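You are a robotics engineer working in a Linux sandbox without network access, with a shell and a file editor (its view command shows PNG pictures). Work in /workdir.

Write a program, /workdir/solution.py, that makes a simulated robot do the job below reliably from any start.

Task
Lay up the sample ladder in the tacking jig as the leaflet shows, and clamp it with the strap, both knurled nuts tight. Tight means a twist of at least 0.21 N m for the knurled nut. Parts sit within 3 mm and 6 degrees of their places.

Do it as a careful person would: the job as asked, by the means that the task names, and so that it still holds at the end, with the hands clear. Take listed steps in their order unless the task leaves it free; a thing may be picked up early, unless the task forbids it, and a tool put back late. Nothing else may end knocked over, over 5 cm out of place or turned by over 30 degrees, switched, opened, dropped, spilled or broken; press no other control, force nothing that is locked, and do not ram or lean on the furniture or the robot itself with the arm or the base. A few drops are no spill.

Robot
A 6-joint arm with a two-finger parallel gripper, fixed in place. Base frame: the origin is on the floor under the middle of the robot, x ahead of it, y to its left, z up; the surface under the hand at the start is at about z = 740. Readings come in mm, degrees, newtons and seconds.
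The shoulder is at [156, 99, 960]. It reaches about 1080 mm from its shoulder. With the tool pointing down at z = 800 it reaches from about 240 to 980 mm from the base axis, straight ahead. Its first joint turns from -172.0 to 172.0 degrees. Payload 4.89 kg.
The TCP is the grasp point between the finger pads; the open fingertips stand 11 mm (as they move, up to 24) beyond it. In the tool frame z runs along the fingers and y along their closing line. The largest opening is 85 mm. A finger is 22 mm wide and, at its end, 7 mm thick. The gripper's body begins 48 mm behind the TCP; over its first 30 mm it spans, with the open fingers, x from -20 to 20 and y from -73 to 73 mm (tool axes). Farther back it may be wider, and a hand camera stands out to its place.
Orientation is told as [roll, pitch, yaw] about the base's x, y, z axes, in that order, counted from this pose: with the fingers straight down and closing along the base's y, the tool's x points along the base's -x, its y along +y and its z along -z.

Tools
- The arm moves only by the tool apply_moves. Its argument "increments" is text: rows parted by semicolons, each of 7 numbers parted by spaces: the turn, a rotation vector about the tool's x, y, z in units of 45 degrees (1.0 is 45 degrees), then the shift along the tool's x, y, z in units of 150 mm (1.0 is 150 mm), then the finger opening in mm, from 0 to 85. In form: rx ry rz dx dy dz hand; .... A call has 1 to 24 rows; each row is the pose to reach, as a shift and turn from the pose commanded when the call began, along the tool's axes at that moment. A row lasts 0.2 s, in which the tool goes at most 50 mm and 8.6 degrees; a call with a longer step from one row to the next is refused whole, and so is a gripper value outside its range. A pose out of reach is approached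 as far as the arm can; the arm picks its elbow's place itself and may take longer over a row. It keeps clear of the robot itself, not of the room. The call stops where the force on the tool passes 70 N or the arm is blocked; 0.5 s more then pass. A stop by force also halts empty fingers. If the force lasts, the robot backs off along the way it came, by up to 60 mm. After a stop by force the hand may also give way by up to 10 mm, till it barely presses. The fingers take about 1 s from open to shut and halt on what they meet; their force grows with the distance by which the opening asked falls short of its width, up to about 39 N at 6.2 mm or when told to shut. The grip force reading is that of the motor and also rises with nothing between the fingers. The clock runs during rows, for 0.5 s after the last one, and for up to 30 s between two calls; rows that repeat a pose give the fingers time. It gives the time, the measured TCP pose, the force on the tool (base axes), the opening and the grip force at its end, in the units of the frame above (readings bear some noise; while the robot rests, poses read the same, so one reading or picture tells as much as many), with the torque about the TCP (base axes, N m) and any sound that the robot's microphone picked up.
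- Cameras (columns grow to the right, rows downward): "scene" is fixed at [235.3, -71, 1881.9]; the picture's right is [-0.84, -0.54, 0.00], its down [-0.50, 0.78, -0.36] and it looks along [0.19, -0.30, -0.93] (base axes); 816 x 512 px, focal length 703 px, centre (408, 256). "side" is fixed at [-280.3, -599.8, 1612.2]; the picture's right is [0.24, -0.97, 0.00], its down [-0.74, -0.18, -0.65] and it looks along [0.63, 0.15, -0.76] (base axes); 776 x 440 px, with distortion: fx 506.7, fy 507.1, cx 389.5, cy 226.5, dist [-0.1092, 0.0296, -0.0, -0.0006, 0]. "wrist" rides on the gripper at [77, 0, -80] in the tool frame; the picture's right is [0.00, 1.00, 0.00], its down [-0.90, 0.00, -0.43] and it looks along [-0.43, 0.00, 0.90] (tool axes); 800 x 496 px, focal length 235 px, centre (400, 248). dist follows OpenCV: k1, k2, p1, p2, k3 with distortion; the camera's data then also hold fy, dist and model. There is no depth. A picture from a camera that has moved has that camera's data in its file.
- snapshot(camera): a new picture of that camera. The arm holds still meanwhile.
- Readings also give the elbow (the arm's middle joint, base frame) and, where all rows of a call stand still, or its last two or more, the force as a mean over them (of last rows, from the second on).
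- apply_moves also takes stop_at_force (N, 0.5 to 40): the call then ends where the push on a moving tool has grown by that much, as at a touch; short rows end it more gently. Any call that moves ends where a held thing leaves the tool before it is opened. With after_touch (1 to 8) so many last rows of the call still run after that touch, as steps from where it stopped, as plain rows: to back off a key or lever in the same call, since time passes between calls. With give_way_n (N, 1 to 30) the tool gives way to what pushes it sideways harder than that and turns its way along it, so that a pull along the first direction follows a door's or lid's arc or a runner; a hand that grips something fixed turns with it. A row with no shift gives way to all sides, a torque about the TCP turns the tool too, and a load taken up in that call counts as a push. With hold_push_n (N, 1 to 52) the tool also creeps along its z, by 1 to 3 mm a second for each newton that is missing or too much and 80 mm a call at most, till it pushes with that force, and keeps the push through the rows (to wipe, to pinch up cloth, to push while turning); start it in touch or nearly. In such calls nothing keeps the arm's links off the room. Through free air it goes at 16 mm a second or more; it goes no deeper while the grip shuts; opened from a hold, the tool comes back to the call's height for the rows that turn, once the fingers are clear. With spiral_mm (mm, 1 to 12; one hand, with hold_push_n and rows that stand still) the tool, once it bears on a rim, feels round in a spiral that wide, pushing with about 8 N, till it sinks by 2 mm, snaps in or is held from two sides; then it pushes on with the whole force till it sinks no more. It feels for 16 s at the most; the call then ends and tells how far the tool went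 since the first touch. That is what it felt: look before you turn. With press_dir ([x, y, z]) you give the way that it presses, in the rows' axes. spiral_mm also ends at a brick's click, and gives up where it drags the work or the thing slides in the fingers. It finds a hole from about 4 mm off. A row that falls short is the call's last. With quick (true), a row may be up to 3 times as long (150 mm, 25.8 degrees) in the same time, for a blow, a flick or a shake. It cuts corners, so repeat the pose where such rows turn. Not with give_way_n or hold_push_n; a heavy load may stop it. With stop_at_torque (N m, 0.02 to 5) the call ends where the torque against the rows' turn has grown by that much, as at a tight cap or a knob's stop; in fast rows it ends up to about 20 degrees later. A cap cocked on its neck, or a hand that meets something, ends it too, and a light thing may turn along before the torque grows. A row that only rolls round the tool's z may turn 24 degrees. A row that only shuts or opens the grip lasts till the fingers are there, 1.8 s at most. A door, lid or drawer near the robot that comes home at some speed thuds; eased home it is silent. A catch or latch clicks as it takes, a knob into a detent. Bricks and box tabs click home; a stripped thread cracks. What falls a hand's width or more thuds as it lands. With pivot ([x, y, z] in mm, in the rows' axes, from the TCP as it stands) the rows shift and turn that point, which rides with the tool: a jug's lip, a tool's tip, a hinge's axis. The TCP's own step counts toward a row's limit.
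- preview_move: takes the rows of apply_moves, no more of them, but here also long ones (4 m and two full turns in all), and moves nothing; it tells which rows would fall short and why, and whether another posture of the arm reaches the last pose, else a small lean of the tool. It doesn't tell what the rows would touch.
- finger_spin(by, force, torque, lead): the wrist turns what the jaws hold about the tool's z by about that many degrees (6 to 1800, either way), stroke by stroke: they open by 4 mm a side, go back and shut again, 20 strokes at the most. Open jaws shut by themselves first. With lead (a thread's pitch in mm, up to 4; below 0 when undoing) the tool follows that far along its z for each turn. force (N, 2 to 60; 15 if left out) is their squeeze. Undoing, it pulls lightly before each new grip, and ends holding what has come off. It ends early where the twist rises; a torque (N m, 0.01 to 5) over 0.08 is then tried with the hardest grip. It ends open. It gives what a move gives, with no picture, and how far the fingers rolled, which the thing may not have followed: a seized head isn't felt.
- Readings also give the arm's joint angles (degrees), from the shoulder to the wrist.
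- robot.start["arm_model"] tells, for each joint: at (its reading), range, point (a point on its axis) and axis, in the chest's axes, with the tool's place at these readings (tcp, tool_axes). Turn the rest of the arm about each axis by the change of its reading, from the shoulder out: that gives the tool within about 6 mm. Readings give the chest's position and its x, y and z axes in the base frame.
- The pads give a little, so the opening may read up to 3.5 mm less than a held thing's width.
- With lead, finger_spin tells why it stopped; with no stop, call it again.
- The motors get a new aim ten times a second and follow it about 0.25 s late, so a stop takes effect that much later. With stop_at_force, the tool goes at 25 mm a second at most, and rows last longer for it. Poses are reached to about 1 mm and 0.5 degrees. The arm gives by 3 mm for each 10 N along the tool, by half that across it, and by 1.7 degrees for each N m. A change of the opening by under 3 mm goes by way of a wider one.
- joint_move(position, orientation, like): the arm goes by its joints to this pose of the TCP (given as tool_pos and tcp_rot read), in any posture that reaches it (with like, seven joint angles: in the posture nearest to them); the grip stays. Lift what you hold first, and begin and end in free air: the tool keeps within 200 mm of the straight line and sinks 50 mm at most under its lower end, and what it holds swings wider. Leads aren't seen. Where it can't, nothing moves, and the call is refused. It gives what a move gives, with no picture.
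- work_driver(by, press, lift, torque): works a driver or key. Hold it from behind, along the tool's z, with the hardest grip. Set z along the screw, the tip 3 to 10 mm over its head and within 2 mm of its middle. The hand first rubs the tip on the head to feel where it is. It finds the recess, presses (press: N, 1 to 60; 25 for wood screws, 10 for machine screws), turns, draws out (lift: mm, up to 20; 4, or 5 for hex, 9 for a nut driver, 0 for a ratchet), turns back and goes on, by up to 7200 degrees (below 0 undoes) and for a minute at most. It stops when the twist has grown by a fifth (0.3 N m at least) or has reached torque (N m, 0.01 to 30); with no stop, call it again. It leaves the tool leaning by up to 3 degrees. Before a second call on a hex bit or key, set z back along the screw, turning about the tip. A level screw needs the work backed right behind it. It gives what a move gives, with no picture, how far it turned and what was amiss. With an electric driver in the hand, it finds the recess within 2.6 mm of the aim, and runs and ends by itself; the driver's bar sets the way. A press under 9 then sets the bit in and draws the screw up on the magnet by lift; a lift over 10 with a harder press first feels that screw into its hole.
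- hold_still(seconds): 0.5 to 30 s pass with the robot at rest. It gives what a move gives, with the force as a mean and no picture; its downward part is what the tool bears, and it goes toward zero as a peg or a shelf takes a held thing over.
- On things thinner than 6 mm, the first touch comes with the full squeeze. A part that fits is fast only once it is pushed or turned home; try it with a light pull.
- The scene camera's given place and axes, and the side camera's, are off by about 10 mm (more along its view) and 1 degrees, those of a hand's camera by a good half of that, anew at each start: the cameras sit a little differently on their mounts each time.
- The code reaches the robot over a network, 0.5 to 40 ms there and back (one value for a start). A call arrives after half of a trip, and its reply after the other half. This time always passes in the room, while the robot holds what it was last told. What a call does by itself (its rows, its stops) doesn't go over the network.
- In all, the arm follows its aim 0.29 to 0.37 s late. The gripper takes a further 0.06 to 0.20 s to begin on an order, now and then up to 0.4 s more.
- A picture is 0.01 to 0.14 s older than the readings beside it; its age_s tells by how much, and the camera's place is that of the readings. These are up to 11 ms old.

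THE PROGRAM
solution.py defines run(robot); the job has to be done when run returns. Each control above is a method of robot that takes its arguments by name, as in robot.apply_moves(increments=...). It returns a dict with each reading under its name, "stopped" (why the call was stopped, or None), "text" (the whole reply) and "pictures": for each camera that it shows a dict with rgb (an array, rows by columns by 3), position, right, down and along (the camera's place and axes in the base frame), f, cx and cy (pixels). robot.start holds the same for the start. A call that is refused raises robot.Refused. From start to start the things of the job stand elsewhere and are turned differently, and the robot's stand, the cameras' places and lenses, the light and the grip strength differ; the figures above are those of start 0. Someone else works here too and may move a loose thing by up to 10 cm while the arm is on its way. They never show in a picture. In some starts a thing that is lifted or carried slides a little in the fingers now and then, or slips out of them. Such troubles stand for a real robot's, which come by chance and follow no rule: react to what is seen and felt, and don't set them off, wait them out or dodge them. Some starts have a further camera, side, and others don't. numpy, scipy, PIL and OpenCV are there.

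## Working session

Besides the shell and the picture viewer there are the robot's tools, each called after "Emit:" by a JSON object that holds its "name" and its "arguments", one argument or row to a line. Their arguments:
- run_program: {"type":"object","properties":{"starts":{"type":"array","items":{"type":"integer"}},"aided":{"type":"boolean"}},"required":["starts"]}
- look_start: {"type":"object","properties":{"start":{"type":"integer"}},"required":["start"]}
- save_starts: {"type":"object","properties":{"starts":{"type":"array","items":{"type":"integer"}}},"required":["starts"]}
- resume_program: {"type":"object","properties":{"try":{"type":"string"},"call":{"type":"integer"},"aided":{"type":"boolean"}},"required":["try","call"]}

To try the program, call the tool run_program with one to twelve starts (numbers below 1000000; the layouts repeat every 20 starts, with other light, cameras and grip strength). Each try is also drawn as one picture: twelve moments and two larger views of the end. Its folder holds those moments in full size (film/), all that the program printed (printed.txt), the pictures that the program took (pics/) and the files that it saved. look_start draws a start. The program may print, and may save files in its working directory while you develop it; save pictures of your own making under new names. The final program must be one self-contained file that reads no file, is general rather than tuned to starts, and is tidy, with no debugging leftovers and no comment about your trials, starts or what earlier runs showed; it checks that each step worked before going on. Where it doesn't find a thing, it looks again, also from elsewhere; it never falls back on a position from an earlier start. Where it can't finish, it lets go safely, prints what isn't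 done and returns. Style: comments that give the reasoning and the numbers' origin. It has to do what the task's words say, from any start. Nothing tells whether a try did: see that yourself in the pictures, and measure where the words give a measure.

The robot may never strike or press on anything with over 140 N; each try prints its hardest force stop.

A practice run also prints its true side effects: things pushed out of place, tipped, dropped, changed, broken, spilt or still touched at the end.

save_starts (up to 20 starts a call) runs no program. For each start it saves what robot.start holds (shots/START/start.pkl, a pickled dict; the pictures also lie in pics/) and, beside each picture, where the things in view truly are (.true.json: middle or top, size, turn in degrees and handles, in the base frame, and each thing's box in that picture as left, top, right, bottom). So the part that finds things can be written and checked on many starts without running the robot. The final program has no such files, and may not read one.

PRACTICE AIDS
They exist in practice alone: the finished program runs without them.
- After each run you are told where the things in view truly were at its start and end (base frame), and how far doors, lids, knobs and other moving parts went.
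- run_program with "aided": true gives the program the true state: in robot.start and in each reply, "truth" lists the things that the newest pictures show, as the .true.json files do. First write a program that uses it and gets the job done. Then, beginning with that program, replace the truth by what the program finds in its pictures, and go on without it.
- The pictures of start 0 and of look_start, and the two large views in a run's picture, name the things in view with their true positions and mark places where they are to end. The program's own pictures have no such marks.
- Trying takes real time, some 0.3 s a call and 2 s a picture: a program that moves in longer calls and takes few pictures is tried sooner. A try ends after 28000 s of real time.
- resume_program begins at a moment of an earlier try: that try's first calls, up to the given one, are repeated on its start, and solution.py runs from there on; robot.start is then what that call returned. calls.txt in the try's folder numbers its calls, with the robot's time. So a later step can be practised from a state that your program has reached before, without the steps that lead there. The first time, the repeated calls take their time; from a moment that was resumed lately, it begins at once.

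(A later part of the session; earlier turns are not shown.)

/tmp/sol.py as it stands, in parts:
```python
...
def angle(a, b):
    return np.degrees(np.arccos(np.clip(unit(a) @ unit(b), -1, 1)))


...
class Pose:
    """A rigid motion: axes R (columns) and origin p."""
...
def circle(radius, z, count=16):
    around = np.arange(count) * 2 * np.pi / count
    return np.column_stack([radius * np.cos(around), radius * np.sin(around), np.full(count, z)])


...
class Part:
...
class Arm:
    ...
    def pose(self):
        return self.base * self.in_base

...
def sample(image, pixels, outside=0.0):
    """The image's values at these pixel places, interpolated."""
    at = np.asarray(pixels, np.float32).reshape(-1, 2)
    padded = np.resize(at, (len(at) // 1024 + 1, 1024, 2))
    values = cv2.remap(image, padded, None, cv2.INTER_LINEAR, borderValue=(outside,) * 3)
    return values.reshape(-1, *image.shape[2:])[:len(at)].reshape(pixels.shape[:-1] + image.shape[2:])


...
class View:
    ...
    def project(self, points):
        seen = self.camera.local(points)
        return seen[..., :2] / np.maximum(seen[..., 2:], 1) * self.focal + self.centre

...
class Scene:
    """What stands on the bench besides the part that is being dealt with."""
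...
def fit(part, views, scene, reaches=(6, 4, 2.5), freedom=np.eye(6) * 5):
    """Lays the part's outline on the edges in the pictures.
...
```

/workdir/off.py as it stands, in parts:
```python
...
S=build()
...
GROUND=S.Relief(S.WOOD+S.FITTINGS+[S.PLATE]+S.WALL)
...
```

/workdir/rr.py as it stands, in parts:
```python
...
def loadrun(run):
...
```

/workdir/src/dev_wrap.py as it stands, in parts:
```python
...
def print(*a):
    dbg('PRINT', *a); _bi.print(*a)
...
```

View /tmp/a.png

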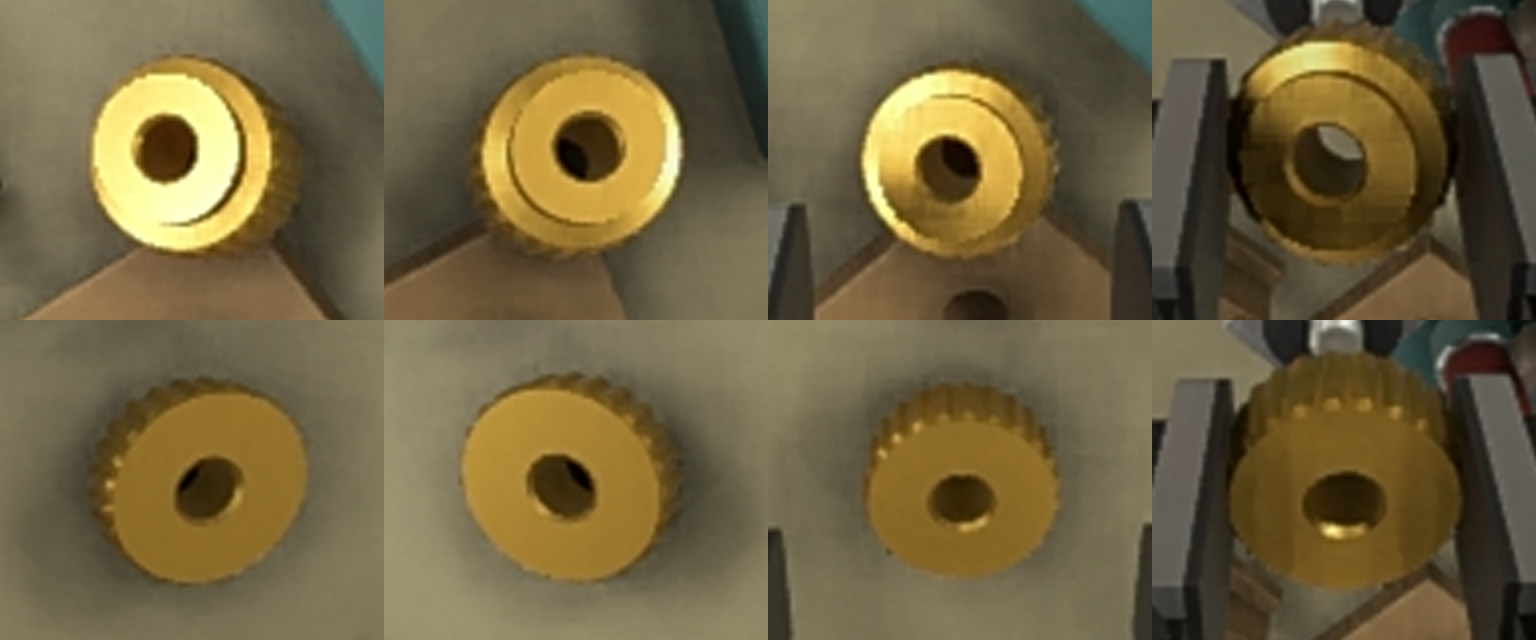

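```bash
cd /workdir && cat > t26.py <<'EOF'
from rr import *
def rough(v,pose,side):
    n=pose.R[:,2]*side; inc=S.angle(n,v.camera.p-pose.p)
    if inc>70: return None
    im=np.log(np.float32(v.rgb[...,1])+4)
    rings=np.array([S.sample(im,v.project(pose(S.circle(r,side*5.75,24)))) for r in (7,8,9,10,11,12)])
    return round(inc),round(float(np.median(np.ptp(rings,axis=0))),2)
for run in ('008_start4','008_start0','008_start11','008_start14'):
    V,R,arm=loadrun(run)
    import re
    L=[l for l in open(f'runs/{run}/log.txt') if 'confirm knurled' in l]
    for l in L[:3]+L[-3:]:
        n=int(l.split()[0]); p=[float(x) for x in re.findall(r'\[([^\]]*)\]',l)[1].split()]
        vs=[V[k] for k in sorted(V) if k<=n][-2:]; sc=S.Scene(GROUND,[],[])
        P,a=S.fit(S.Part(S.NUT,S.Pose(p)),vs,sc,(8,6,4,2.5)); P2,a2=S.fit(S.Part(S.NUT,P),vs,sc,(4,4,2.5,2.5))
        P3,a3=S.fit(S.Part(S.NUT,S.Pose(p)),vs,sc,(8,6,4,2.5),np.eye(6)[:3]*5)
        print(run,n,P.p,round(S.angle(P.R[:,2],S.Z)),round(a,2),round(S.angle(P2.R[:,2],S.Z)),round(a2,2),'level',round(a3,2),[rough(v,P,1) for v in vs],[rough(v,P3,1) for v in vs])
EOF
python3 t26.py
```

```text
008_start4 513 [ 186.1 -159.4   10.7] 2 1.0 3 1.0 level 1.0 [(23, 0.03), (26, 0.02)] [(23, 0.03), (23, 0.02)]
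008_start4 536 [-194.9    0.3   74.9] 1 0.95 1 0.98 level 0.98 [(22, 0.03), (25, 0.04)] [(23, 0.02), (26, 0.04)]
008_start4 540 [474.4 221.8  10.5] 1 1.0 2 1.0 level 1.0 [(35, 0.01), (39, 0.01)] [(36, 0.01), (40, 0.01)]
008_start4 607 [191.4 155.   10.8] 2 0.99 2 1.0 level 1.0 [(27, 0.01), (23, 0.03)] [(25, 0.02), (24, 0.03)]
008_start4 630 [254.3  88.5  13.2] 8 0.79 12 0.8 level 0.74 [(19, 0.88), (33, 0.37)] [(23, 0.71), (25, 0.41)]
008_start4 650 [194.4   0.5  66.1] 8 0.85 11 0.86 level 0.83 [(18, 0.45), (31, 0.28)] [(23, 0.45), (24, 0.24)]
008_start0 514 [165.6 189.6  12.2] 2 0.5 3 0.5 level 0.5 [(23, 0.02), (25, 0.01)] [(24, 0.02), (23, 0.01)]
008_start0 529 [ 98.8 170.8  10.7] 3 0.99 4 0.99 level 1.0 [(22, 0.03), (26, 0.02)] [(23, 0.03), (23, 0.02)]
008_start0 572 [306.7 244.1  10.5] 2 1.0 3 1.0 level 1.0 [(17, 0.02), (16, 0.02)] [(16, 0.02), (17, 0.02)]
008_start0 934 [192.1 156.5  10.7] 2 0.99 3 1.0 level 1.0 [(25, 0.02), (24, 0.02)] [(23, 0.02), (23, 0.02)]
008_start0 975 [191.8 157.6  10.5] 4 0.98 5 0.99 level 0.98 [(22, 0.04), (28, 0.02)] [(23, 0.03), (24, 0.02)]
008_start0 1001 [195.1   0.3  75.3] 2 0.95 3 0.95 level 0.95 [(21, 0.03), (24, 0.02)] [(23, 0.03), (23, 0.02)]
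008_start11 481 [346.  276.   10.7] 1 1.0 1 1.0 level 1.0 [(21, 0.01), (33, 0.01)] [(20, 0.01), (32, 0.01)]
008_start11 524 [413.4 230.5  10.2] 1 0.98 1 0.98 level 0.98 [(26, 0.02), (25, 0.02)] [(25, 0.02), (25, 0.02)]
008_start11 567 [-275.8   -0.9   10.5] 2 0.99 3 1.0 level 0.99 [(23, 0.02), (22, 0.03)] [(25, 0.02), (21, 0.03)]
008_start11 776 [-275.6   59.8   10.4] 2 1.0 3 1.0 level 1.0 [(25, 0.02), (24, 0.03)] [(24, 0.02), (23, 0.03)]
008_start11 818 [-276.3   -0.1   10.5] 2 1.0 2 1.0 level 1.0 [(25, 0.03), (21, 0.02)] [(25, 0.04), (20, 0.02)]
008_start11 860 [-276.    60.1   10.4] 2 1.0 3 0.99 level 0.99 [(22, 0.05), (27, 0.02)] [(23, 0.05), (25, 0.02)]
008_start14 485 [118.7 185.5  10.7] 0 0.99 1 0.99 level 0.98 [(25, 0.02), (20, 0.02)] [(25, 0.02), (20, 0.02)]
008_start14 527 [176.1 190.5  10.7] 3 0.97 3 0.96 level 0.98 [(19, 0.02), (24, 0.01)] [(20, 0.02), (25, 0.02)]
008_start14 570 [-276.8    0.6   10.6] 3 0.99 4 0.99 level 0.99 [(17, 0.02), (28, 0.02)] [(20, 0.02), (26, 0.02)]
008_start14 1018 [192.2 156.3  10.4] 2 0.97 2 0.96 level 0.99 [(18, 0.02), (27, 0.02)] [(20, 0.02), (26, 0.01)]
008_start14 1059 [191.3 155.4  10.8] 2 0.99 4 0.99 level 0.96 [(26, 0.02), (17, 0.02)] [(25, 0.02), (19, 0.02)]
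008_start14 1084 [195.1   0.2  75.5] 8 0.99 12 0.99 level 0.92 [(12, 0.02), (32, 0.02)] [(20, 0.02), (25, 0.02)]
```

```bash
cd /workdir && ls && wc -l src/* && cat mk.sh && cat src/a_base.py src/b_model.py
```

```text
__pycache__
ba.py
bak
cal003.pkl
dev.py
e1.py
e2.py
e3.py
e4.py
e5.py
ed.py
lib0.py
lib1.py
mk.sh
mont.py
off.py
p1.py
p2.py
pics
rr.py
runs
shots
solution.py
src
start0
t1.py
t10.py
t11.py
t12.py
t13.py
t14.py
t15.py
t16.py
t17.py
t2.py
t20.py
t21.py
t22.py
t23.py
t24.py
t25.py
t26.py
t3.py
t4.py
t5.py
t6.py
t7.py
t8.py
t9.py
tri0.py
truthlist.py
  111 src/a_base.py
  216 src/b_model.py
  173 src/c_arm.py
  197 src/d_view.py
   35 src/dev_wrap.py
  307 src/e_see.py
  182 src/f_plan.py
  444 src/g_job.py
 1665 total
cd /workdir && cat src/[a-z]_*.py src/dev_wrap.py > solution.py && python3 -m py_compile solution.py
import collections
import functools
import itertools

import cv2
import numpy as np
from scipy import ndimage
from scipy.optimize import least_squares
from scipy.sparse.csgraph import dijkstra
from scipy.spatial import ConvexHull
from scipy.spatial.transform import Rotation

X, Y, Z = np.eye(3)


class Setback(Exception):
    """A step did not work out; the part in hand is looked at afresh."""


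class GiveUp(Exception):
    """The job cannot be finished."""


# ------------------------------------------------------------------ geometry

def unit(v):
    v = np.asarray(v, float)
    return v / np.maximum(np.linalg.norm(v, axis=-1, keepdims=True), 1e-9)


def length(v):
    return np.linalg.norm(v, axis=-1)


def turn(vector):
    """Rotation matrix of a rotation vector in degrees."""
    return cv2.Rodrigues(np.radians(np.asarray(vector, float)))[0]


def turn_vector(R):
    return Rotation.from_matrix(R).as_rotvec(degrees=True)


def angle(a, b):
    return np.degrees(np.arccos(np.clip(unit(a) @ unit(b), -1, 1)))


def heading(v):
    return np.degrees(np.arctan2(v[1], v[0]))


def wrap(degrees):
    return (degrees + 180) % 360 - 180


class Pose:
    """A rigid motion: axes R (columns) and origin p."""

    def __init__(self, p=(0, 0, 0), R=np.eye(3)):
        self.p, self.R = np.array(p, float), np.array(R, float)

    def __mul__(self, other):
        return Pose(self(other.p), self.R @ other.R)

    def __call__(self, points):
        return np.asarray(points, float) @ self.R.T + self.p

    def local(self, points):
        return (np.asarray(points, float) - self.p) @ self.R

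    def inverse(self):
        return Pose(-self.p @ self.R, self.R.T)

    def shifted(self, by):
        return Pose(self.p + by, self.R)

    def at_height(self, z):
        return Pose([*self.p[:2], z], self.R)

    def varied(self, six):
        """Shifted and turned by six numbers (mm, degrees) in its own axes."""
        return self * Pose(six[:3], turn(six[3:]))


def flat(x, y, z, yaw=0):
    return Pose([x, y, z], turn(Z * yaw))


def axes_from(z, y):
    """Axes with the given z, and with y as near to the given one as can be."""
    z = unit(z)
    x = unit(np.cross(y, z))
    return np.column_stack([x, np.cross(z, x), z])


DOWN = np.diag([-1.0, 1, -1])


def hand(x, y, z, yaw, lean=0):
    """Tool pose, fingers down, the camera facing yaw; lean swings the fingers that way."""
    return Pose([x, y, z], turn(Z * yaw) @ turn(-Y * lean) @ DOWN)



def lean_of(tool):
    """The rotation vector by which a tool's fingers are swung from straight down."""
    return unit(np.cross(-Z, tool.R[:, 2])) * angle(-Z, tool.R[:, 2])


def yaw_of(tool):
    return heading(turn(-lean_of(tool)) @ -tool.R[:, 0])


def circle(radius, z, count=16):
    around = np.arange(count) * 2 * np.pi / count
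    return np.column_stack([radius * np.cos(around), radius * np.sin(around), np.full(count, z)])


def drum(radius, low, high, count=16):
    return np.vstack([circle(radius, low, count), circle(radius, high, count)])


def corners(xs, ys, zs):
    return np.array(list(itertools.product(xs, ys, zs)), float)


def skin(pieces, pitch):
    """Points about pitch mm apart all over the pieces' edges and faces."""
    found = []
    for piece in pieces:
        for triangle in piece[ConvexHull(piece, qhull_options="QJ").simplices]:
            n = int(length(triangle - np.roll(triangle, 1, 0)).max() / pitch) + 1
            shares = np.array([(i, j, n - i - j) for i in range(n + 1) for j in range(n + 1 - i)]) / n
            found.append(shares @ triangle)
    points = np.vstack(pieces + found)
    return points[np.unique(np.round(points / pitch), axis=0, return_index=True)[1]]


# ------------------------------------------------- the workplace and its parts
#
# All sizes are in mm and were measured in calibrated pictures. Solids are lists
# of convex pieces, each given by its corners. The work frame lies on the bench
# top under the middle of the jig's plate, x to the right and y away from the
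# robot; where that is, and where the loose parts are, is found anew each time.

def on_arc(radius, degrees, z):
    """A frame on the ladder's arc, whose centre lies 986 mm in front of the jig's."""
    return flat(0, -986, z, -degrees) * Pose([0, radius, 0])


SHORT_ANGLES, LONG_ANGLES = (-6.25, -3.75, -1.25, 1.25, 3.75, 6.25), (-8.75, 8.75)
BUSHES = [on_arc(r, side * a, 23.5).p for side in (-1, 1) for r, a in ((950, 10.88), (1050, 10.82))]
SCREWS = corners((-212, 212), (-97, 97), [15])
STUDS = corners((-195, 195), [0], [0])
STUD_TOP = 67
RINGS = [(p, (5, 9)) for p in BUSHES] + [(p, (2, 5)) for p in SCREWS]

BENCH_X, BENCH_Y = (-597, 597), (-212, 485)
PLATE = corners((-222, 222), (-107, 107), (0, 12))
RACK = corners((295, 405), (-172, 76), (0, 6))
COMBS = [corners((x - 5, x + 5), (-172, 76), (0, 24)) for x in (300, 400)]
BOARD = corners((256, 444), (96, 185), (0, 8))
BATTENS = [corners((-429, -261), (y - 11, y + 11), (0, 18)) for y in (-65, 145)]
WOOD = [RACK, *COMBS, BOARD, *BATTENS]
FITTINGS = ([p + drum(9, -11.5, 0) for p in BUSHES] + [p + drum(5, -3, 0) for p in SCREWS]
            + [p + piece for p in STUDS for piece in (drum(8, 12, 40), drum(4, 40, STUD_TOP))]
            + [on_arc(r, a, 0)(corners((-5, 5), (-13, 13), (12, 36)))  # saddles
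               for r in (950, 1050) for a in (-7.5, -2.5, 2.5, 7.5)]
            + [on_arc(1000 + side * out, a, 0)(corners((-8.5, 8.5), (-6.5, 6.5), (12, 46)))  # pockets
               for out, angles in ((73.5, SHORT_ANGLES), (88.5, LONG_ANGLES))
               for a in angles for side in (-1, 1)]
            + [drum(9, 8, 19) + [x, 164, 0] for x in (278, 326, 374, 422)]  # the board's sockets
            + [drum(4, 8, 23) + [x, 116, 0] for x in (278, 326)])  # and its pegs
LETTERING = corners((-75, 75), (-103, -89), [12])
WALL = [corners((-900, 900), (500, 800), (0, 1500)),
        corners((640, 900), (300, 500), (0, 1500))]  # a fire extinguisher hangs there

ALONG_X = Pose(R=turn(Y * 90))  # lays a drum along x


class Kind:
    """A sort of part. Its longest way is x, and its origin lies in its middle.

    body: the pieces that show its colour; extra: further pieces.
    core, halo: points inside it, and points just beside it, for the search.
    axis: it is gripped across this way, as a round thing of the given width.
    """

    def __init__(self, name, colour, axis, width, body, core, halo, flips, extra=(), half=0, bend=0, is_round=True):
        self.name, self.colour, self.axis, self.width = name, colour, axis, width
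        self.body, self.pieces = body, body + list(extra)
        self.core, self.halo = core, halo
        self.flips = [np.eye(3)] + [turn(180 * about) for about in flips]
        self.skin = skin(self.pieces, 4)
        self.half = half or np.vstack(body)[:, 0].max()
        self.is_long = self.half > 50 and axis is X
        self.bend, self.is_round = bend, is_round
        self.spins = is_round and not bend  # it looks the same however it is turned about its axis

    def spine(self, along):
        return spine(along, self.bend)


def spine(along, bend):
    """The frame at a place along a bar of the given curvature, which bulges toward +y."""
    return flat(along, -along ** 2 * bend / 2, 0, -np.degrees(along * bend))


def bar(name, colour, half, width, bend=0, ribs=0):
    ring = ALONG_X(circle(width / 2 - ribs, 0))  # fine ribs add to the grip, but not to the outline
    rings = [spine(s, bend)(ring) for s in np.linspace(-half, half, int(half / 12) + 1)]
    core = np.array([spine(s, bend).p for s in np.linspace(3 - half, half - 3, 41)])
    halo = np.vstack([spine(side * (half + s), bend).p for side in (-1, 1) for s in range(3, 9)]
                     + [core[::2] + side * Y * (width / 2 + 4) for side in (-1, 1)])
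    return Kind(name, colour, X, width, [np.vstack(pair) for pair in zip(rings, rings[1:])], core, halo, [Y],
                half=half, bend=bend)


def disc(name, colour, width, height, flips, extra=()):
    return Kind(name, colour, Z, width, [drum(width / 2, -height / 2, height / 2, 32)],
                drum(width / 2 - 3, -height / 4, height / 4, 12), circle(width / 2 + 4, 0), flips, extra)


# A pin is a red body with a steel tip toward -x.
PIN = Kind("stop pin", "red", X, 16, [ALONG_X(drum(7.8, -17.8, 17.8, 24))], ALONG_X(drum(5, -15, 15, 8)),
           np.vstack([ALONG_X(drum(12, -9, 9, 8)), corners((-22, 22), (-3, 3), [0])]), [],
           extra=[ALONG_X(drum(5, -28.7, -18))])
THICK = bar("thick curved bar", "steel", 187.7, 14, 1 / 1042)
THIN = bar("thin curved bar", "steel", 169.9, 12, 1 / 942)
SHORT = bar("short cross bar", "steel", 75, 8, ribs=0.6)
LONG = bar("long end bar", "steel or yellow", 90, 8, ribs=0.6)
# The strap's sides mirror the bench, so only its upper face counts as its body.
STRAP = Kind("strap", "bright steel", X, 24,
             [corners((x, x + 30), (-12, 12), [5]) for x in range(-210, 210, 30)],
             corners(np.linspace(-206, 206, 21), (-8, 8), [0]),
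             np.vstack([corners(np.linspace(-200, 200, 15), (-17, 17), [0]),
                        corners((-215, 215), (-8, -4, 0, 4, 8), [0])]), [Z], is_round=False,
             extra=[corners((x, x + 30), (-12, 12), (-5, 5)) for x in range(-210, 210, 30)])
WASHER = disc("washer", "dark steel", 23, 4, [X])
NUT = disc("knurled nut", "yellow", 28, 11.5, [], extra=[drum(9, -10, -5)])  # it stands on a collar
LEAFLET = Kind("leaflet", "paper", Z, 0,
               [np.array([(x, y, z) for x in (-217, 217) for y, z in ((0, 0), (185, 0), (145, 272))])],
               corners(np.linspace(-210, 210, 15), (6, 20, 50), [0]),
               np.vstack([corners(np.linspace(-210, 210, 15), (-6, -20), [0]),
                          corners((-240, -225, 225, 240), (4, 10, 16), [0])]), [])
LEAFLET_STEPS = [corners((-219, 219), (y - 1, 188), (0, (y + 3) * 272 / 145)) for y in range(0, 145, 3)]

# The places in the leaflet's order. Within a step they go from left to right, so
# that the cross bars, which come from the right, don't pass over laid ones.
PLACES = ([(PIN, Pose(p + 18 * Z, turn(-Y * 90))) for p in BUSHES]
          + [(THICK, on_arc(1050, 0, 31)), (THIN, on_arc(950, 0, 32))]
          + [(kind, on_arc(1000, a, 42) * flat(0, 0, 0, 90))
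             for kind, angles in ((SHORT, SHORT_ANGLES), (LONG, LONG_ANGLES)) for a in angles]
          + [(STRAP, flat(0, 0, 51))]
          + [(kind, Pose(p + z * Z)) for kind, z in ((WASHER, 58), (NUT, 70)) for p in STUDS])


class Part:
    def __init__(self, kind, pose):
        self.kind, self.pose, self.failures = kind, pose, 0

    @property
    def pieces(self):
        return [self.pose(piece) for piece in self.kind.pieces]

    def offset(self, pose):
        """How far, at most, the part's points are from where they would be at that pose."""
        kind = self.kind
        marks = np.outer([-1, 1], Z) * kind.half if kind.axis is Z else kind.core * [1, kind in (THICK, THIN), 0]
        return min(length(self.pose(marks @ flip.T) - pose(marks)).max() for flip in kind.flips)

    def is_end(self, points):
        ends = [self.pose * self.kind.spine(side * self.kind.half) for side in (-1, 1)]
        return np.minimum(*(abs(end.local(points)[:, 0]) for end in ends)) < 0.3

    def overlaps(self, other):
        apart = length(self.pose(self.kind.core)[:, None] - other.pose(other.kind.core)).min(1)
        return np.mean(apart < 0.45 * (self.kind.width + other.kind.width)) > 0.4


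def fingertip(opening):
    """How far the fingertips stand beyond the TCP: they swing on 57.5 mm links (11 to 24 mm)."""
    return np.sqrt(57.5 ** 2 - (opening / 2 - 5.6) ** 2) - 33.2


def hand_pieces(opening):
    """Convex pieces of the fingers and the palm, in the tool frame."""
    h, t = opening / 2, fingertip(opening)
    ky, kz = (np.interp(opening, [0, 40, 85], knuckle) for knuckle in ([55.5, 61.5, 62], [-64, -75, -88]))
    sections = [(11, [(h, t), (h + 7, t), (h + 8, t - 19), (h, t - 37.5), (h + 8, t - 37.5)]),
                (7.5, [(h + 7, t - 17), (h + 13, t - 24), (h + 14, t - 40), (h + 7, t - 40)]),
                (13.5, [(h + 8, t - 37), (h + 29, t - 45), (h + 32, t - 52), (h + 8, t - 52)]),
                (19.5, [(h + 2, t - 40), (h + 12, t - 39), (h + 14, t - 46), (20, -78), (7, -78)]),
                (11, [(h + 19, t - 50), (h + 32, t - 50), (ky + 7, kz + 4), (ky - 7, kz - 7)])]
    pieces = [np.array([(x, side * y, z) for x in (-half, half) for y, z in section])
              for half, section in sections for side in (-1, 1)]
    return pieces + [np.vstack([corners((-30, 30), (-22, 22), [-57]), drum(40, -66, -90, 8)])]


class Relief:
    """The height of what stands on the bench, on a grid of 1 mm."""

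    CORNER, SHAPE = np.array([-800, -400]), (1000, 1600)

    def __init__(self, pieces, ground=None):
        heights = ground.maps[0].copy() if ground else np.zeros(self.SHAPE, np.float32)
        for piece in pieces:
            at = np.clip(piece[:, :2] - self.CORNER, 0, self.SHAPE[::-1])
            (left, top), (right, bottom) = at.min(0).astype(int), at.max(0).astype(int) + 2
            window = heights[top:bottom, left:right]
            if window.size:
                outline = cv2.convexHull(np.round((at - [left, top]) * 8).astype(np.int32))
                top_face = cv2.fillConvexPoly(np.zeros_like(window), outline, piece[:, 2].max(), shift=3)
                np.maximum(window, top_face, out=window)
        self.maps = {0: heights}

    def gaps(self, points, margin=0):
        """How high the points are over the things, with these made margin mm wider all round."""
        if margin not in self.maps:
            shape = cv2.MORPH_ELLIPSE if margin < 8 else cv2.MORPH_RECT
            brush = cv2.getStructuringElement(shape, (2 * abs(margin) + 1,) * 2)
            self.maps[margin] = (cv2.dilate if margin > 0 else cv2.erode)(self.maps[0], brush)
        col, row = (np.clip(points[..., i] - self.CORNER[i] + 0.5, 0, self.SHAPE[1 - i] - 1) for i in (0, 1))
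        return points[..., 2] - self.maps[margin][row.astype(int), col.astype(int)]


FLOORS = Relief([PLATE, RACK, BOARD, *BATTENS])
```

```bash
cd /workdir && cat src/c_arm.py src/d_view.py
```

```text
# ----------------------------------------------------------------------- arm

class Arm:
    """Moves in the work frame and keeps track of the commanded pose."""

    ROLL_LIMIT = 170  # the last joint turns 175 degrees either way

    def __init__(self, robot):
        self.robot, self.reply = robot, robot.start
        self.base = Pose()  # the robot's base, seen from the work frame
        self.opening = min(85, self.width)
        model = robot.start["arm_model"]
        point, axis = np.array(model["point"]), np.array(model["axis"])
        self.column = point[0] + robot.start["chest position"]
        self.links = [length(np.cross(point[b] - point[a], axis[1])) for a, b in ((1, 3), (3, 4))]
        self.side_step = (point[6] - point[0]) @ axis[1]
        self.wrist_step = abs((point[6] - point[5]) @ axis[5])
        self.tool_length = (model["tcp"] - point[5]) @ axis[6]
        self.forget_aim()

    @property
    def in_base(self):
        R = Rotation.from_euler("xyz", self.reply["tcp_rot"], degrees=True).as_matrix()
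        return Pose(self.reply["tool_pos"], R @ DOWN)

    @property
    def pose(self):
        return self.base * self.in_base

    @property
    def width(self):
        return self.reply["grip_width"]

    def reframe(self, base):
        self.aim = base * self.base.inverse() * self.aim
        self.base = base

    def posture(self, pose):
        """The arm at this tool pose: (spare reach in mm, first joint, last joint, wrist points)."""
        tool = self.base.inverse() * pose
        z = tool.R[:, 2]
        wrist = tool.p - self.tool_length * z - self.column
        swing = heading(wrist) - np.degrees(np.arcsin(min(1, self.side_step / length(wrist[:2]))))
        side = turn(Z * swing) @ Y
        link = unit(np.cross(z, side))
        forearm_end = wrist - self.wrist_step * link - self.side_step * side
        span = length(forearm_end)
        # Under 170 mm of span the hand comes close to the upper arm, and with the
        # tool within 25 degrees of the shoulder's axis the wrist is near a singularity.
        spare = min(sum(self.links) - span, span - 170, 65 - abs(angle(z, side) - 90))
        roll = np.degrees(np.arctan2(np.cross(tool.R[:, 0], link) @ z, -tool.R[:, 0] @ link))
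        joints = self.column + [wrist, wrist - self.wrist_step * link, forearm_end]
        return spare, swing, roll, self.base(joints)

    def reaches(self, pose):
        spare, _, roll, _ = self.posture(pose)
        return spare > 8 and abs(roll) < self.ROLL_LIMIT

    def within_reach(self, pose):
        """The pose, drawn level toward the middle of the arm's range as far as needed."""
        out = (pose.p - self.base(self.column)) * [1, 1, 0]
        step = unit(out) * (-10 if length(out) > 600 else 10)
        for _ in range(60):
            if self.posture(pose)[0] > 5:
                break
            pose = pose.shifted(step)
        return pose

    # Rows count from the commanded pose, which is not told, and the arm settles
    # some 0.4 mm and 0.2 degrees off it. A Kalman filter estimates it, so that
    # moves aim at their goal instead of chasing that scatter.
    SCATTER = np.diag([0.4] * 3 + [0.2] * 3) ** 2

    def forget_aim(self):
        self.aim, self.doubt = self.pose, self.SCATTER * 4

    def update_aim(self, aim):
        lever = np.eye(6)
        lever[:3, 3:] = np.radians(np.cross(np.eye(3), aim.p - self.aim.p)).T
        doubt = lever @ self.doubt @ lever.T + self.SCATTER * 0.05
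        now = self.pose
        error = np.r_[now.p - aim.p, turn_vector(now.R @ aim.R.T)]
        weight = np.linalg.inv(doubt + self.SCATTER)
        if error @ weight @ error > 60:
            return self.forget_aim()
        step = doubt @ weight @ error
        self.aim = Pose(aim.p + step[:3], turn(step[3:]) @ aim.R)
        self.doubt = doubt - doubt @ weight @ doubt

    def send(self, poses, **options):
        """One call with a row for each pose. Returns why it stopped, or None."""
        rows = []
        for pose in poses:
            step = self.aim.inverse() * pose
            row = [*turn_vector(step.R) / 45, *step.p / 150, self.opening]
            rows.append(" ".join(f"{number:.6f}" for number in row))
        self.reply = self.robot.apply_moves(increments=";".join(rows), **options)
        stopped = self.reply["stopped"]
        if stopped and "row's line" in stopped and angle(self.aim.R[:, 0], poses[-1].R[:, 0]) < 1:
            way = unit(poses[-1].p - self.aim.p)
            self.aim = poses[-1].shifted(way * (way @ (self.pose.p - poses[-1].p)))
        elif stopped or "hold_push_n" in options or "give_way_n" in options:
            self.forget_aim()
        else:
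            self.update_aim(poses[-1])
        return stopped

    def line(self, start, goal, step, turn_step, distance=0):
        """Poses along a straight line; the turn goes the way that the last joint allows."""
        (_, swing0, roll0, _), (_, swing1, roll1, _) = self.posture(start), self.posture(goal)
        leans, yaw0, yaw1 = (lean_of(start), lean_of(goal)), yaw_of(start), yaw_of(goal)
        allowed = (swing1 - swing0) - (roll1 - roll0)
        spin = allowed + wrap(yaw1 - yaw0 - allowed)
        count = max(length(goal.p - start.p) / step, distance / step,
                    (abs(spin) + length(leans[1] - leans[0])) / turn_step, 1)
        return [Pose(start.p + t * (goal.p - start.p),
                     turn(leans[0] + t * (leans[1] - leans[0])) @ turn(Z * (yaw0 + t * spin)) @ DOWN)
                for t in np.linspace(0, 1, int(np.ceil(count)) + 1)[1:]]

    def move(self, *goals, step=45, turn_step=8, **options):
        """Goes through the goals, step mm a row. Returns why it stopped, or None."""
        poses = [self.aim]
        for goal in goals:
            poses += self.line(poses[-1], goal, step, turn_step)
        for first in range(1, len(poses), 20):  # 20 rows stay under half a turn
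            lead_in = self.line(self.aim, poses[first], 48, 8.4)[-4:]
            stopped = self.send(lead_in + poses[first + 1:first + 20], **options)
            if stopped:
                return stopped
            if length(self.pose.p - poses[first:first + 20][-1].p) > 15:
                return "fell short"
        return None

    def go(self, *goals, **options):
        """A move through free air, which has to arrive."""
        stopped = self.move(*goals, **options)
        if stopped:
            raise Setback(stopped)

    def settle(self, goal, **options):
        """Goes to the goal and corrects what a long way has left over."""
        self.go(goal, **options)
        for _ in range(3):
            if length(self.aim.p - goal.p) < 0.4 and length(turn_vector(self.aim.R @ goal.R.T)) < 0.2:
                break
            self.go(goal)

    def touch(self, goal, force, step=3):
        """Moves slowly toward the goal; true if something was met on the way."""
        stopped = self.move(goal, step=step, stop_at_force=force)
        if stopped and "force" not in stopped:
            raise Setback(stopped)
        return bool(stopped)

    def press_down(self, force, spiral=None):
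        """Pushes straight down, feeling round for a hole if a spiral's width is given."""
        options = {"spiral_mm": spiral} if spiral else {}
        way = [float(c) for c in -Z @ self.aim.R]
        self.send([self.aim] * (3 if spiral else 8), hold_push_n=force, press_dir=way, **options)

    def fingers(self, opening):
        self.opening = float(np.clip(opening, 0, 85))
        aim, doubt = self.aim, self.doubt
        if not self.send([aim]):
            self.aim, self.doubt = aim, doubt  # what the fingers touch may deflect the arm

    def spin(self, **options):
        self.reply = self.robot.finger_spin(**options)
        self.opening = min(85, self.width)
        self.forget_aim()
        return self.reply


# ------------------------------------------------------------------ pictures

# The hand camera's nominal mount in the tool frame, from the robot's data sheet.
MOUNT = Pose([77, 0, -80], turn(-Y * 25.5) @ turn(Z * 90))


def sample(image, pixels, outside=0.0):
    """The image's values at these pixel places, interpolated."""
    at = np.asarray(pixels, np.float32).reshape(-1, 2)
    padded = np.resize(at, (len(at) // 1024 + 1, 1024, 2))
    values = cv2.remap(image, padded, None, cv2.INTER_LINEAR, borderValue=(outside,) * 3)
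    return values.reshape(-1, *image.shape[2:])[:len(at)].reshape(pixels.shape[:-1] + image.shape[2:])


def lattice(x_range, y_range, z, pitch):
    """Points of a level grid; rows run along y and columns along x."""
    x, y = np.meshgrid(*(np.arange(a, b + pitch / 2, pitch) for a, b in (x_range, y_range)))
    return np.stack([x, y, np.full_like(x, z, float)], -1)


def peak_offset(before, at, after):
    """Where the parabola through three samples peaks, from the middle one."""
    return np.clip(0.5 * (before - after) / np.minimum(before - 2 * at + after, -1e-9), -1, 1)


def ramp(values, low, high):
    return np.clip((values - low) / (high - low), 0, 1)


class View:
    """A picture and the place of its camera in the work frame."""

    def __init__(self, picture, arm=None):
        self.rgb = np.asarray(picture["rgb"], np.uint8)
        self.size = self.rgb.shape[:2]
        self.focal = picture["f"]
        self.centre = np.array([picture["cx"], picture["cy"]]) - 0.5
        R = Rotation.from_matrix(np.transpose([picture[k] for k in ("right", "down", "along")]))
        self.camera = Pose(picture["position"], R.as_matrix())
        self.bench_tint, self.colours = (0, 0), {}
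        if arm:
            # The picture's axes have more digits than the tool's angles.
            self.tool_in_base = Pose(arm.in_base.p, self.camera.R @ MOUNT.R.T)
            self.opening = arm.width

    def place(self, base, mount):
        self.tool = base * self.tool_in_base
        self.camera = self.tool * mount
        return self

    def project(self, points):
        seen = self.camera.local(points)
        return seen[..., :2] / np.maximum(seen[..., 2:], 1) * self.focal + self.centre

    def rays(self, pixels):
        slope = (np.asarray(pixels, float) - self.centre) / self.focal
        return unit(slope @ self.camera.R[:, :2].T + self.camera.R[:, 2])

    def on_level(self, pixels, z):
        ray = self.rays(pixels)
        return self.camera.p + ray * (z - self.camera.p[2]) / np.minimum(ray[..., 2:], -1e-3)

    def outline(self, points):
        """Outline of the points' convex hull, cut off 10 mm before the lens; in 1/8 pixels."""
        depth = self.camera.local(points)[:, 2] - 10
        ahead = depth > 0
        if not ahead.any():
            return None
        if not ahead.all():
            share = (depth[ahead, None] / (depth[ahead, None] - depth[~ahead]))[..., None]
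            cuts = points[ahead, None] * (1 - share) + points[~ahead] * share
            points = np.vstack([points[ahead], cuts.reshape(-1, 3)])
        return cv2.convexHull(np.round(self.project(points) * 8).astype(np.int32))

    def paint(self, image, hulls, value, grow=0):
        for points in hulls:
            outline = self.outline(points)
            if outline is not None:
                cv2.fillConvexPoly(image, outline, value, shift=3)
                if grow:
                    cv2.polylines(image, [outline], True, value, 2 * grow, shift=3)
        return image

    def covered_by(self, hulls, grow=0):
        return self.paint(np.zeros(self.size, np.uint8), hulls, 1, grow) > 0

    def behind_hand(self, grow):
        return self.covered_by([self.tool(piece) for piece in hand_pieces(self.opening)], grow)

    def tint(self):
        """log(red / green) and log(green / blue), which shadows leave as they are."""
        red, green, blue = cv2.split(np.log(cv2.GaussianBlur(np.float32(self.rgb), (0, 0), 0.7) + 4))
        return red - green - self.bench_tint[0], green - blue - self.bench_tint[1]

    def shows(self, colour):
        """How much each pixel looks like the colour, from 0 to 1.

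        Against the bench's tint, steel reads about (-0.05, -0.2), rust up to (0.25, 0),
        the plate (-0.35, -0.2), wood (0.15, 0.13), paper (-0.02, -0.1), brass and
        yellow paint (0.2, 0.7) and red paint (1.0, -0.2).
        """
        if not self.colours:
            warm, gold = self.tint()
            light = self.rgb[..., 1] / np.float32(np.percentile(self.rgb[:300:4, ::4, 1], 70) + 1)
            red = ramp(warm - np.maximum(gold, 0) / 2, 0.35, 0.6)
            yellow = ramp(gold, 0.25, 0.45) * (1 - red)
            steel = np.minimum(ramp(warm - gold, 0.04, 0.13), ramp(warm, -0.18, -0.1)) * (1 - red)
            wood = self.covered_by(WOOD, 2)
            steel[wood] = np.minimum(steel[wood], ramp(gold[wood], -0.04, -0.14))
            maps = {"red": red, "yellow": yellow, "steel": steel,
                    "steel or yellow": np.maximum(steel, yellow),
                    "bright steel": steel * ramp(light, 0.5, 0.75),
                    "dark steel": steel * ramp(light, 0.85, 0.6),
                    "paper": ramp(gold, -0.03, -0.08)}
            self.colours = {name: np.uint8(255 * image) for name, image in maps.items()}
        return self.colours[colour] / np.float32(255)


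# ------------------------------------------------------------ finding the jig

def teal_patch(view, z):
    """Middle, sides and yaw of the largest teal patch, as if it lay at height z."""
    red, green, blue = cv2.split(np.log(cv2.GaussianBlur(view.rgb, (0, 0), 1.2) + np.float32(4)))
    teal = (green - red > 0.16) & (blue - red > 0.1) & (blue - green < 0.16) & (green > 3)
    teal = cv2.morphologyEx(teal.astype(np.uint8), cv2.MORPH_CLOSE, np.ones((5, 5)))
    outlines = cv2.findContours(teal, cv2.RETR_EXTERNAL, cv2.CHAIN_APPROX_NONE)[0]
    outlines = [view.on_level(o[:, 0], z)[:, :2].astype(np.float32) for o in outlines if len(o) > 80]
    outlines = [o for o in outlines if length(o.mean(0)) < 1200 and np.ptp(o, axis=0).max() < 700]
    if not outlines:
        return None
    middle, sides, yaw = cv2.minAreaRect(max(outlines, key=cv2.contourArea))
    return np.array(middle), sorted(sides), yaw + 90 * (sides[0] < sides[1])


def find_ring(view, centre, radii, search):
    """Pixel of a bright level ring's middle within search mm of centre, or None."""
    pitch, half = 0.25 if search < 6 else 0.5, radii[1] + 2
    radius = length(lattice((-half, half), (-half, half), 0, pitch))
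    pattern = cv2.GaussianBlur(np.float32((radius > radii[0]) & (radius < radii[1])), (0, 0), 0.5 / pitch)
    window = (-half - search, half + search)
    # Steel stands out from the teal plate best in the red channel.
    patch = sample(np.float32(view.rgb[..., 0]), view.project(centre + lattice(window, window, 0, pitch)))
    match = cv2.matchTemplate(patch, pattern, cv2.TM_CCOEFF_NORMED)
    row, col = np.unravel_index(match.argmax(), match.shape)
    if match[row, col] < 0.62 or min(row, col) < 1 or max(row, col) > len(match) - 2:
        return None
    at = [col + peak_offset(*match[row, col - 1:col + 2]), row + peak_offset(*match[row - 1:row + 2, col])]
    return view.project(centre + [*(np.array(at) * pitch - search), 0])


def sight_rings(views, search):
    sightings = []
    for view in views:
        hidden = np.float32(view.behind_hand(22))
        for centre, radii in RINGS:
            if sample(hidden, view.project(centre + circle(radii[1] + 2, 0, 4)), 1).max() == 0:
                pixel = find_ring(view, centre, radii, search)
                if pixel is not None:
                    sightings.append((view, centre, pixel))
    return sightings


def calibrate(views, base, mount, searches):
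    """Fits the jig's place and the camera's mount to the rings seen.

    Returns both, and how uncertain the jig's place is (mm), by the sightings that agree.
    """
    for search in searches:
        sightings = sight_rings([view.place(base, mount) for view in views], search)
        if len(sightings) < 3:
            return base, mount, np.inf

        def misfit(x):
            frames = flat(*x[:4]) * base, mount.varied(x[4:])
            errors = [view.place(*frames).project(centre) - pixel for view, centre, pixel in sightings]
            off = MOUNT.inverse() * frames[1]  # said to be some 6 mm and 0.6 degrees
            return np.r_[np.ravel(errors), off.p / 60, turn_vector(off.R) / 3, x[2] / 100]

        fit = least_squares(misfit, np.zeros(10), loss="soft_l1", f_scale=0.3, x_scale="jac")
        fit = least_squares(misfit, fit.x, loss="cauchy", f_scale=0.4, x_scale="jac")
        base, mount = flat(*fit.x[:4]) * base, mount.varied(fit.x[4:])
    for view in views:
        view.place(base, mount)
    variances = np.linalg.inv(fit.jac.T @ fit.jac + 1e-6 * np.eye(10)).diagonal()
    return base, mount, 0.3 * np.sqrt(variances[:3].max())  # a sighting is good to 0.3 pixels


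def bench_tint(views):
    """The tint of the bare bench round the jig; it takes out the light's and the camera's cast."""
    lanes = corners(np.linspace(-220, 220, 23), (-190, -160, 150), [0])
    readings = []
    for view in views:
        pixels = view.project(lanes)
        free = sample(np.float32(view.behind_hand(8)), pixels, 1) == 0
        readings += list(sample(np.dstack(view.tint()), pixels)[free] + view.bench_tint)
    return tuple(map(float, np.median(readings, axis=0)))
```

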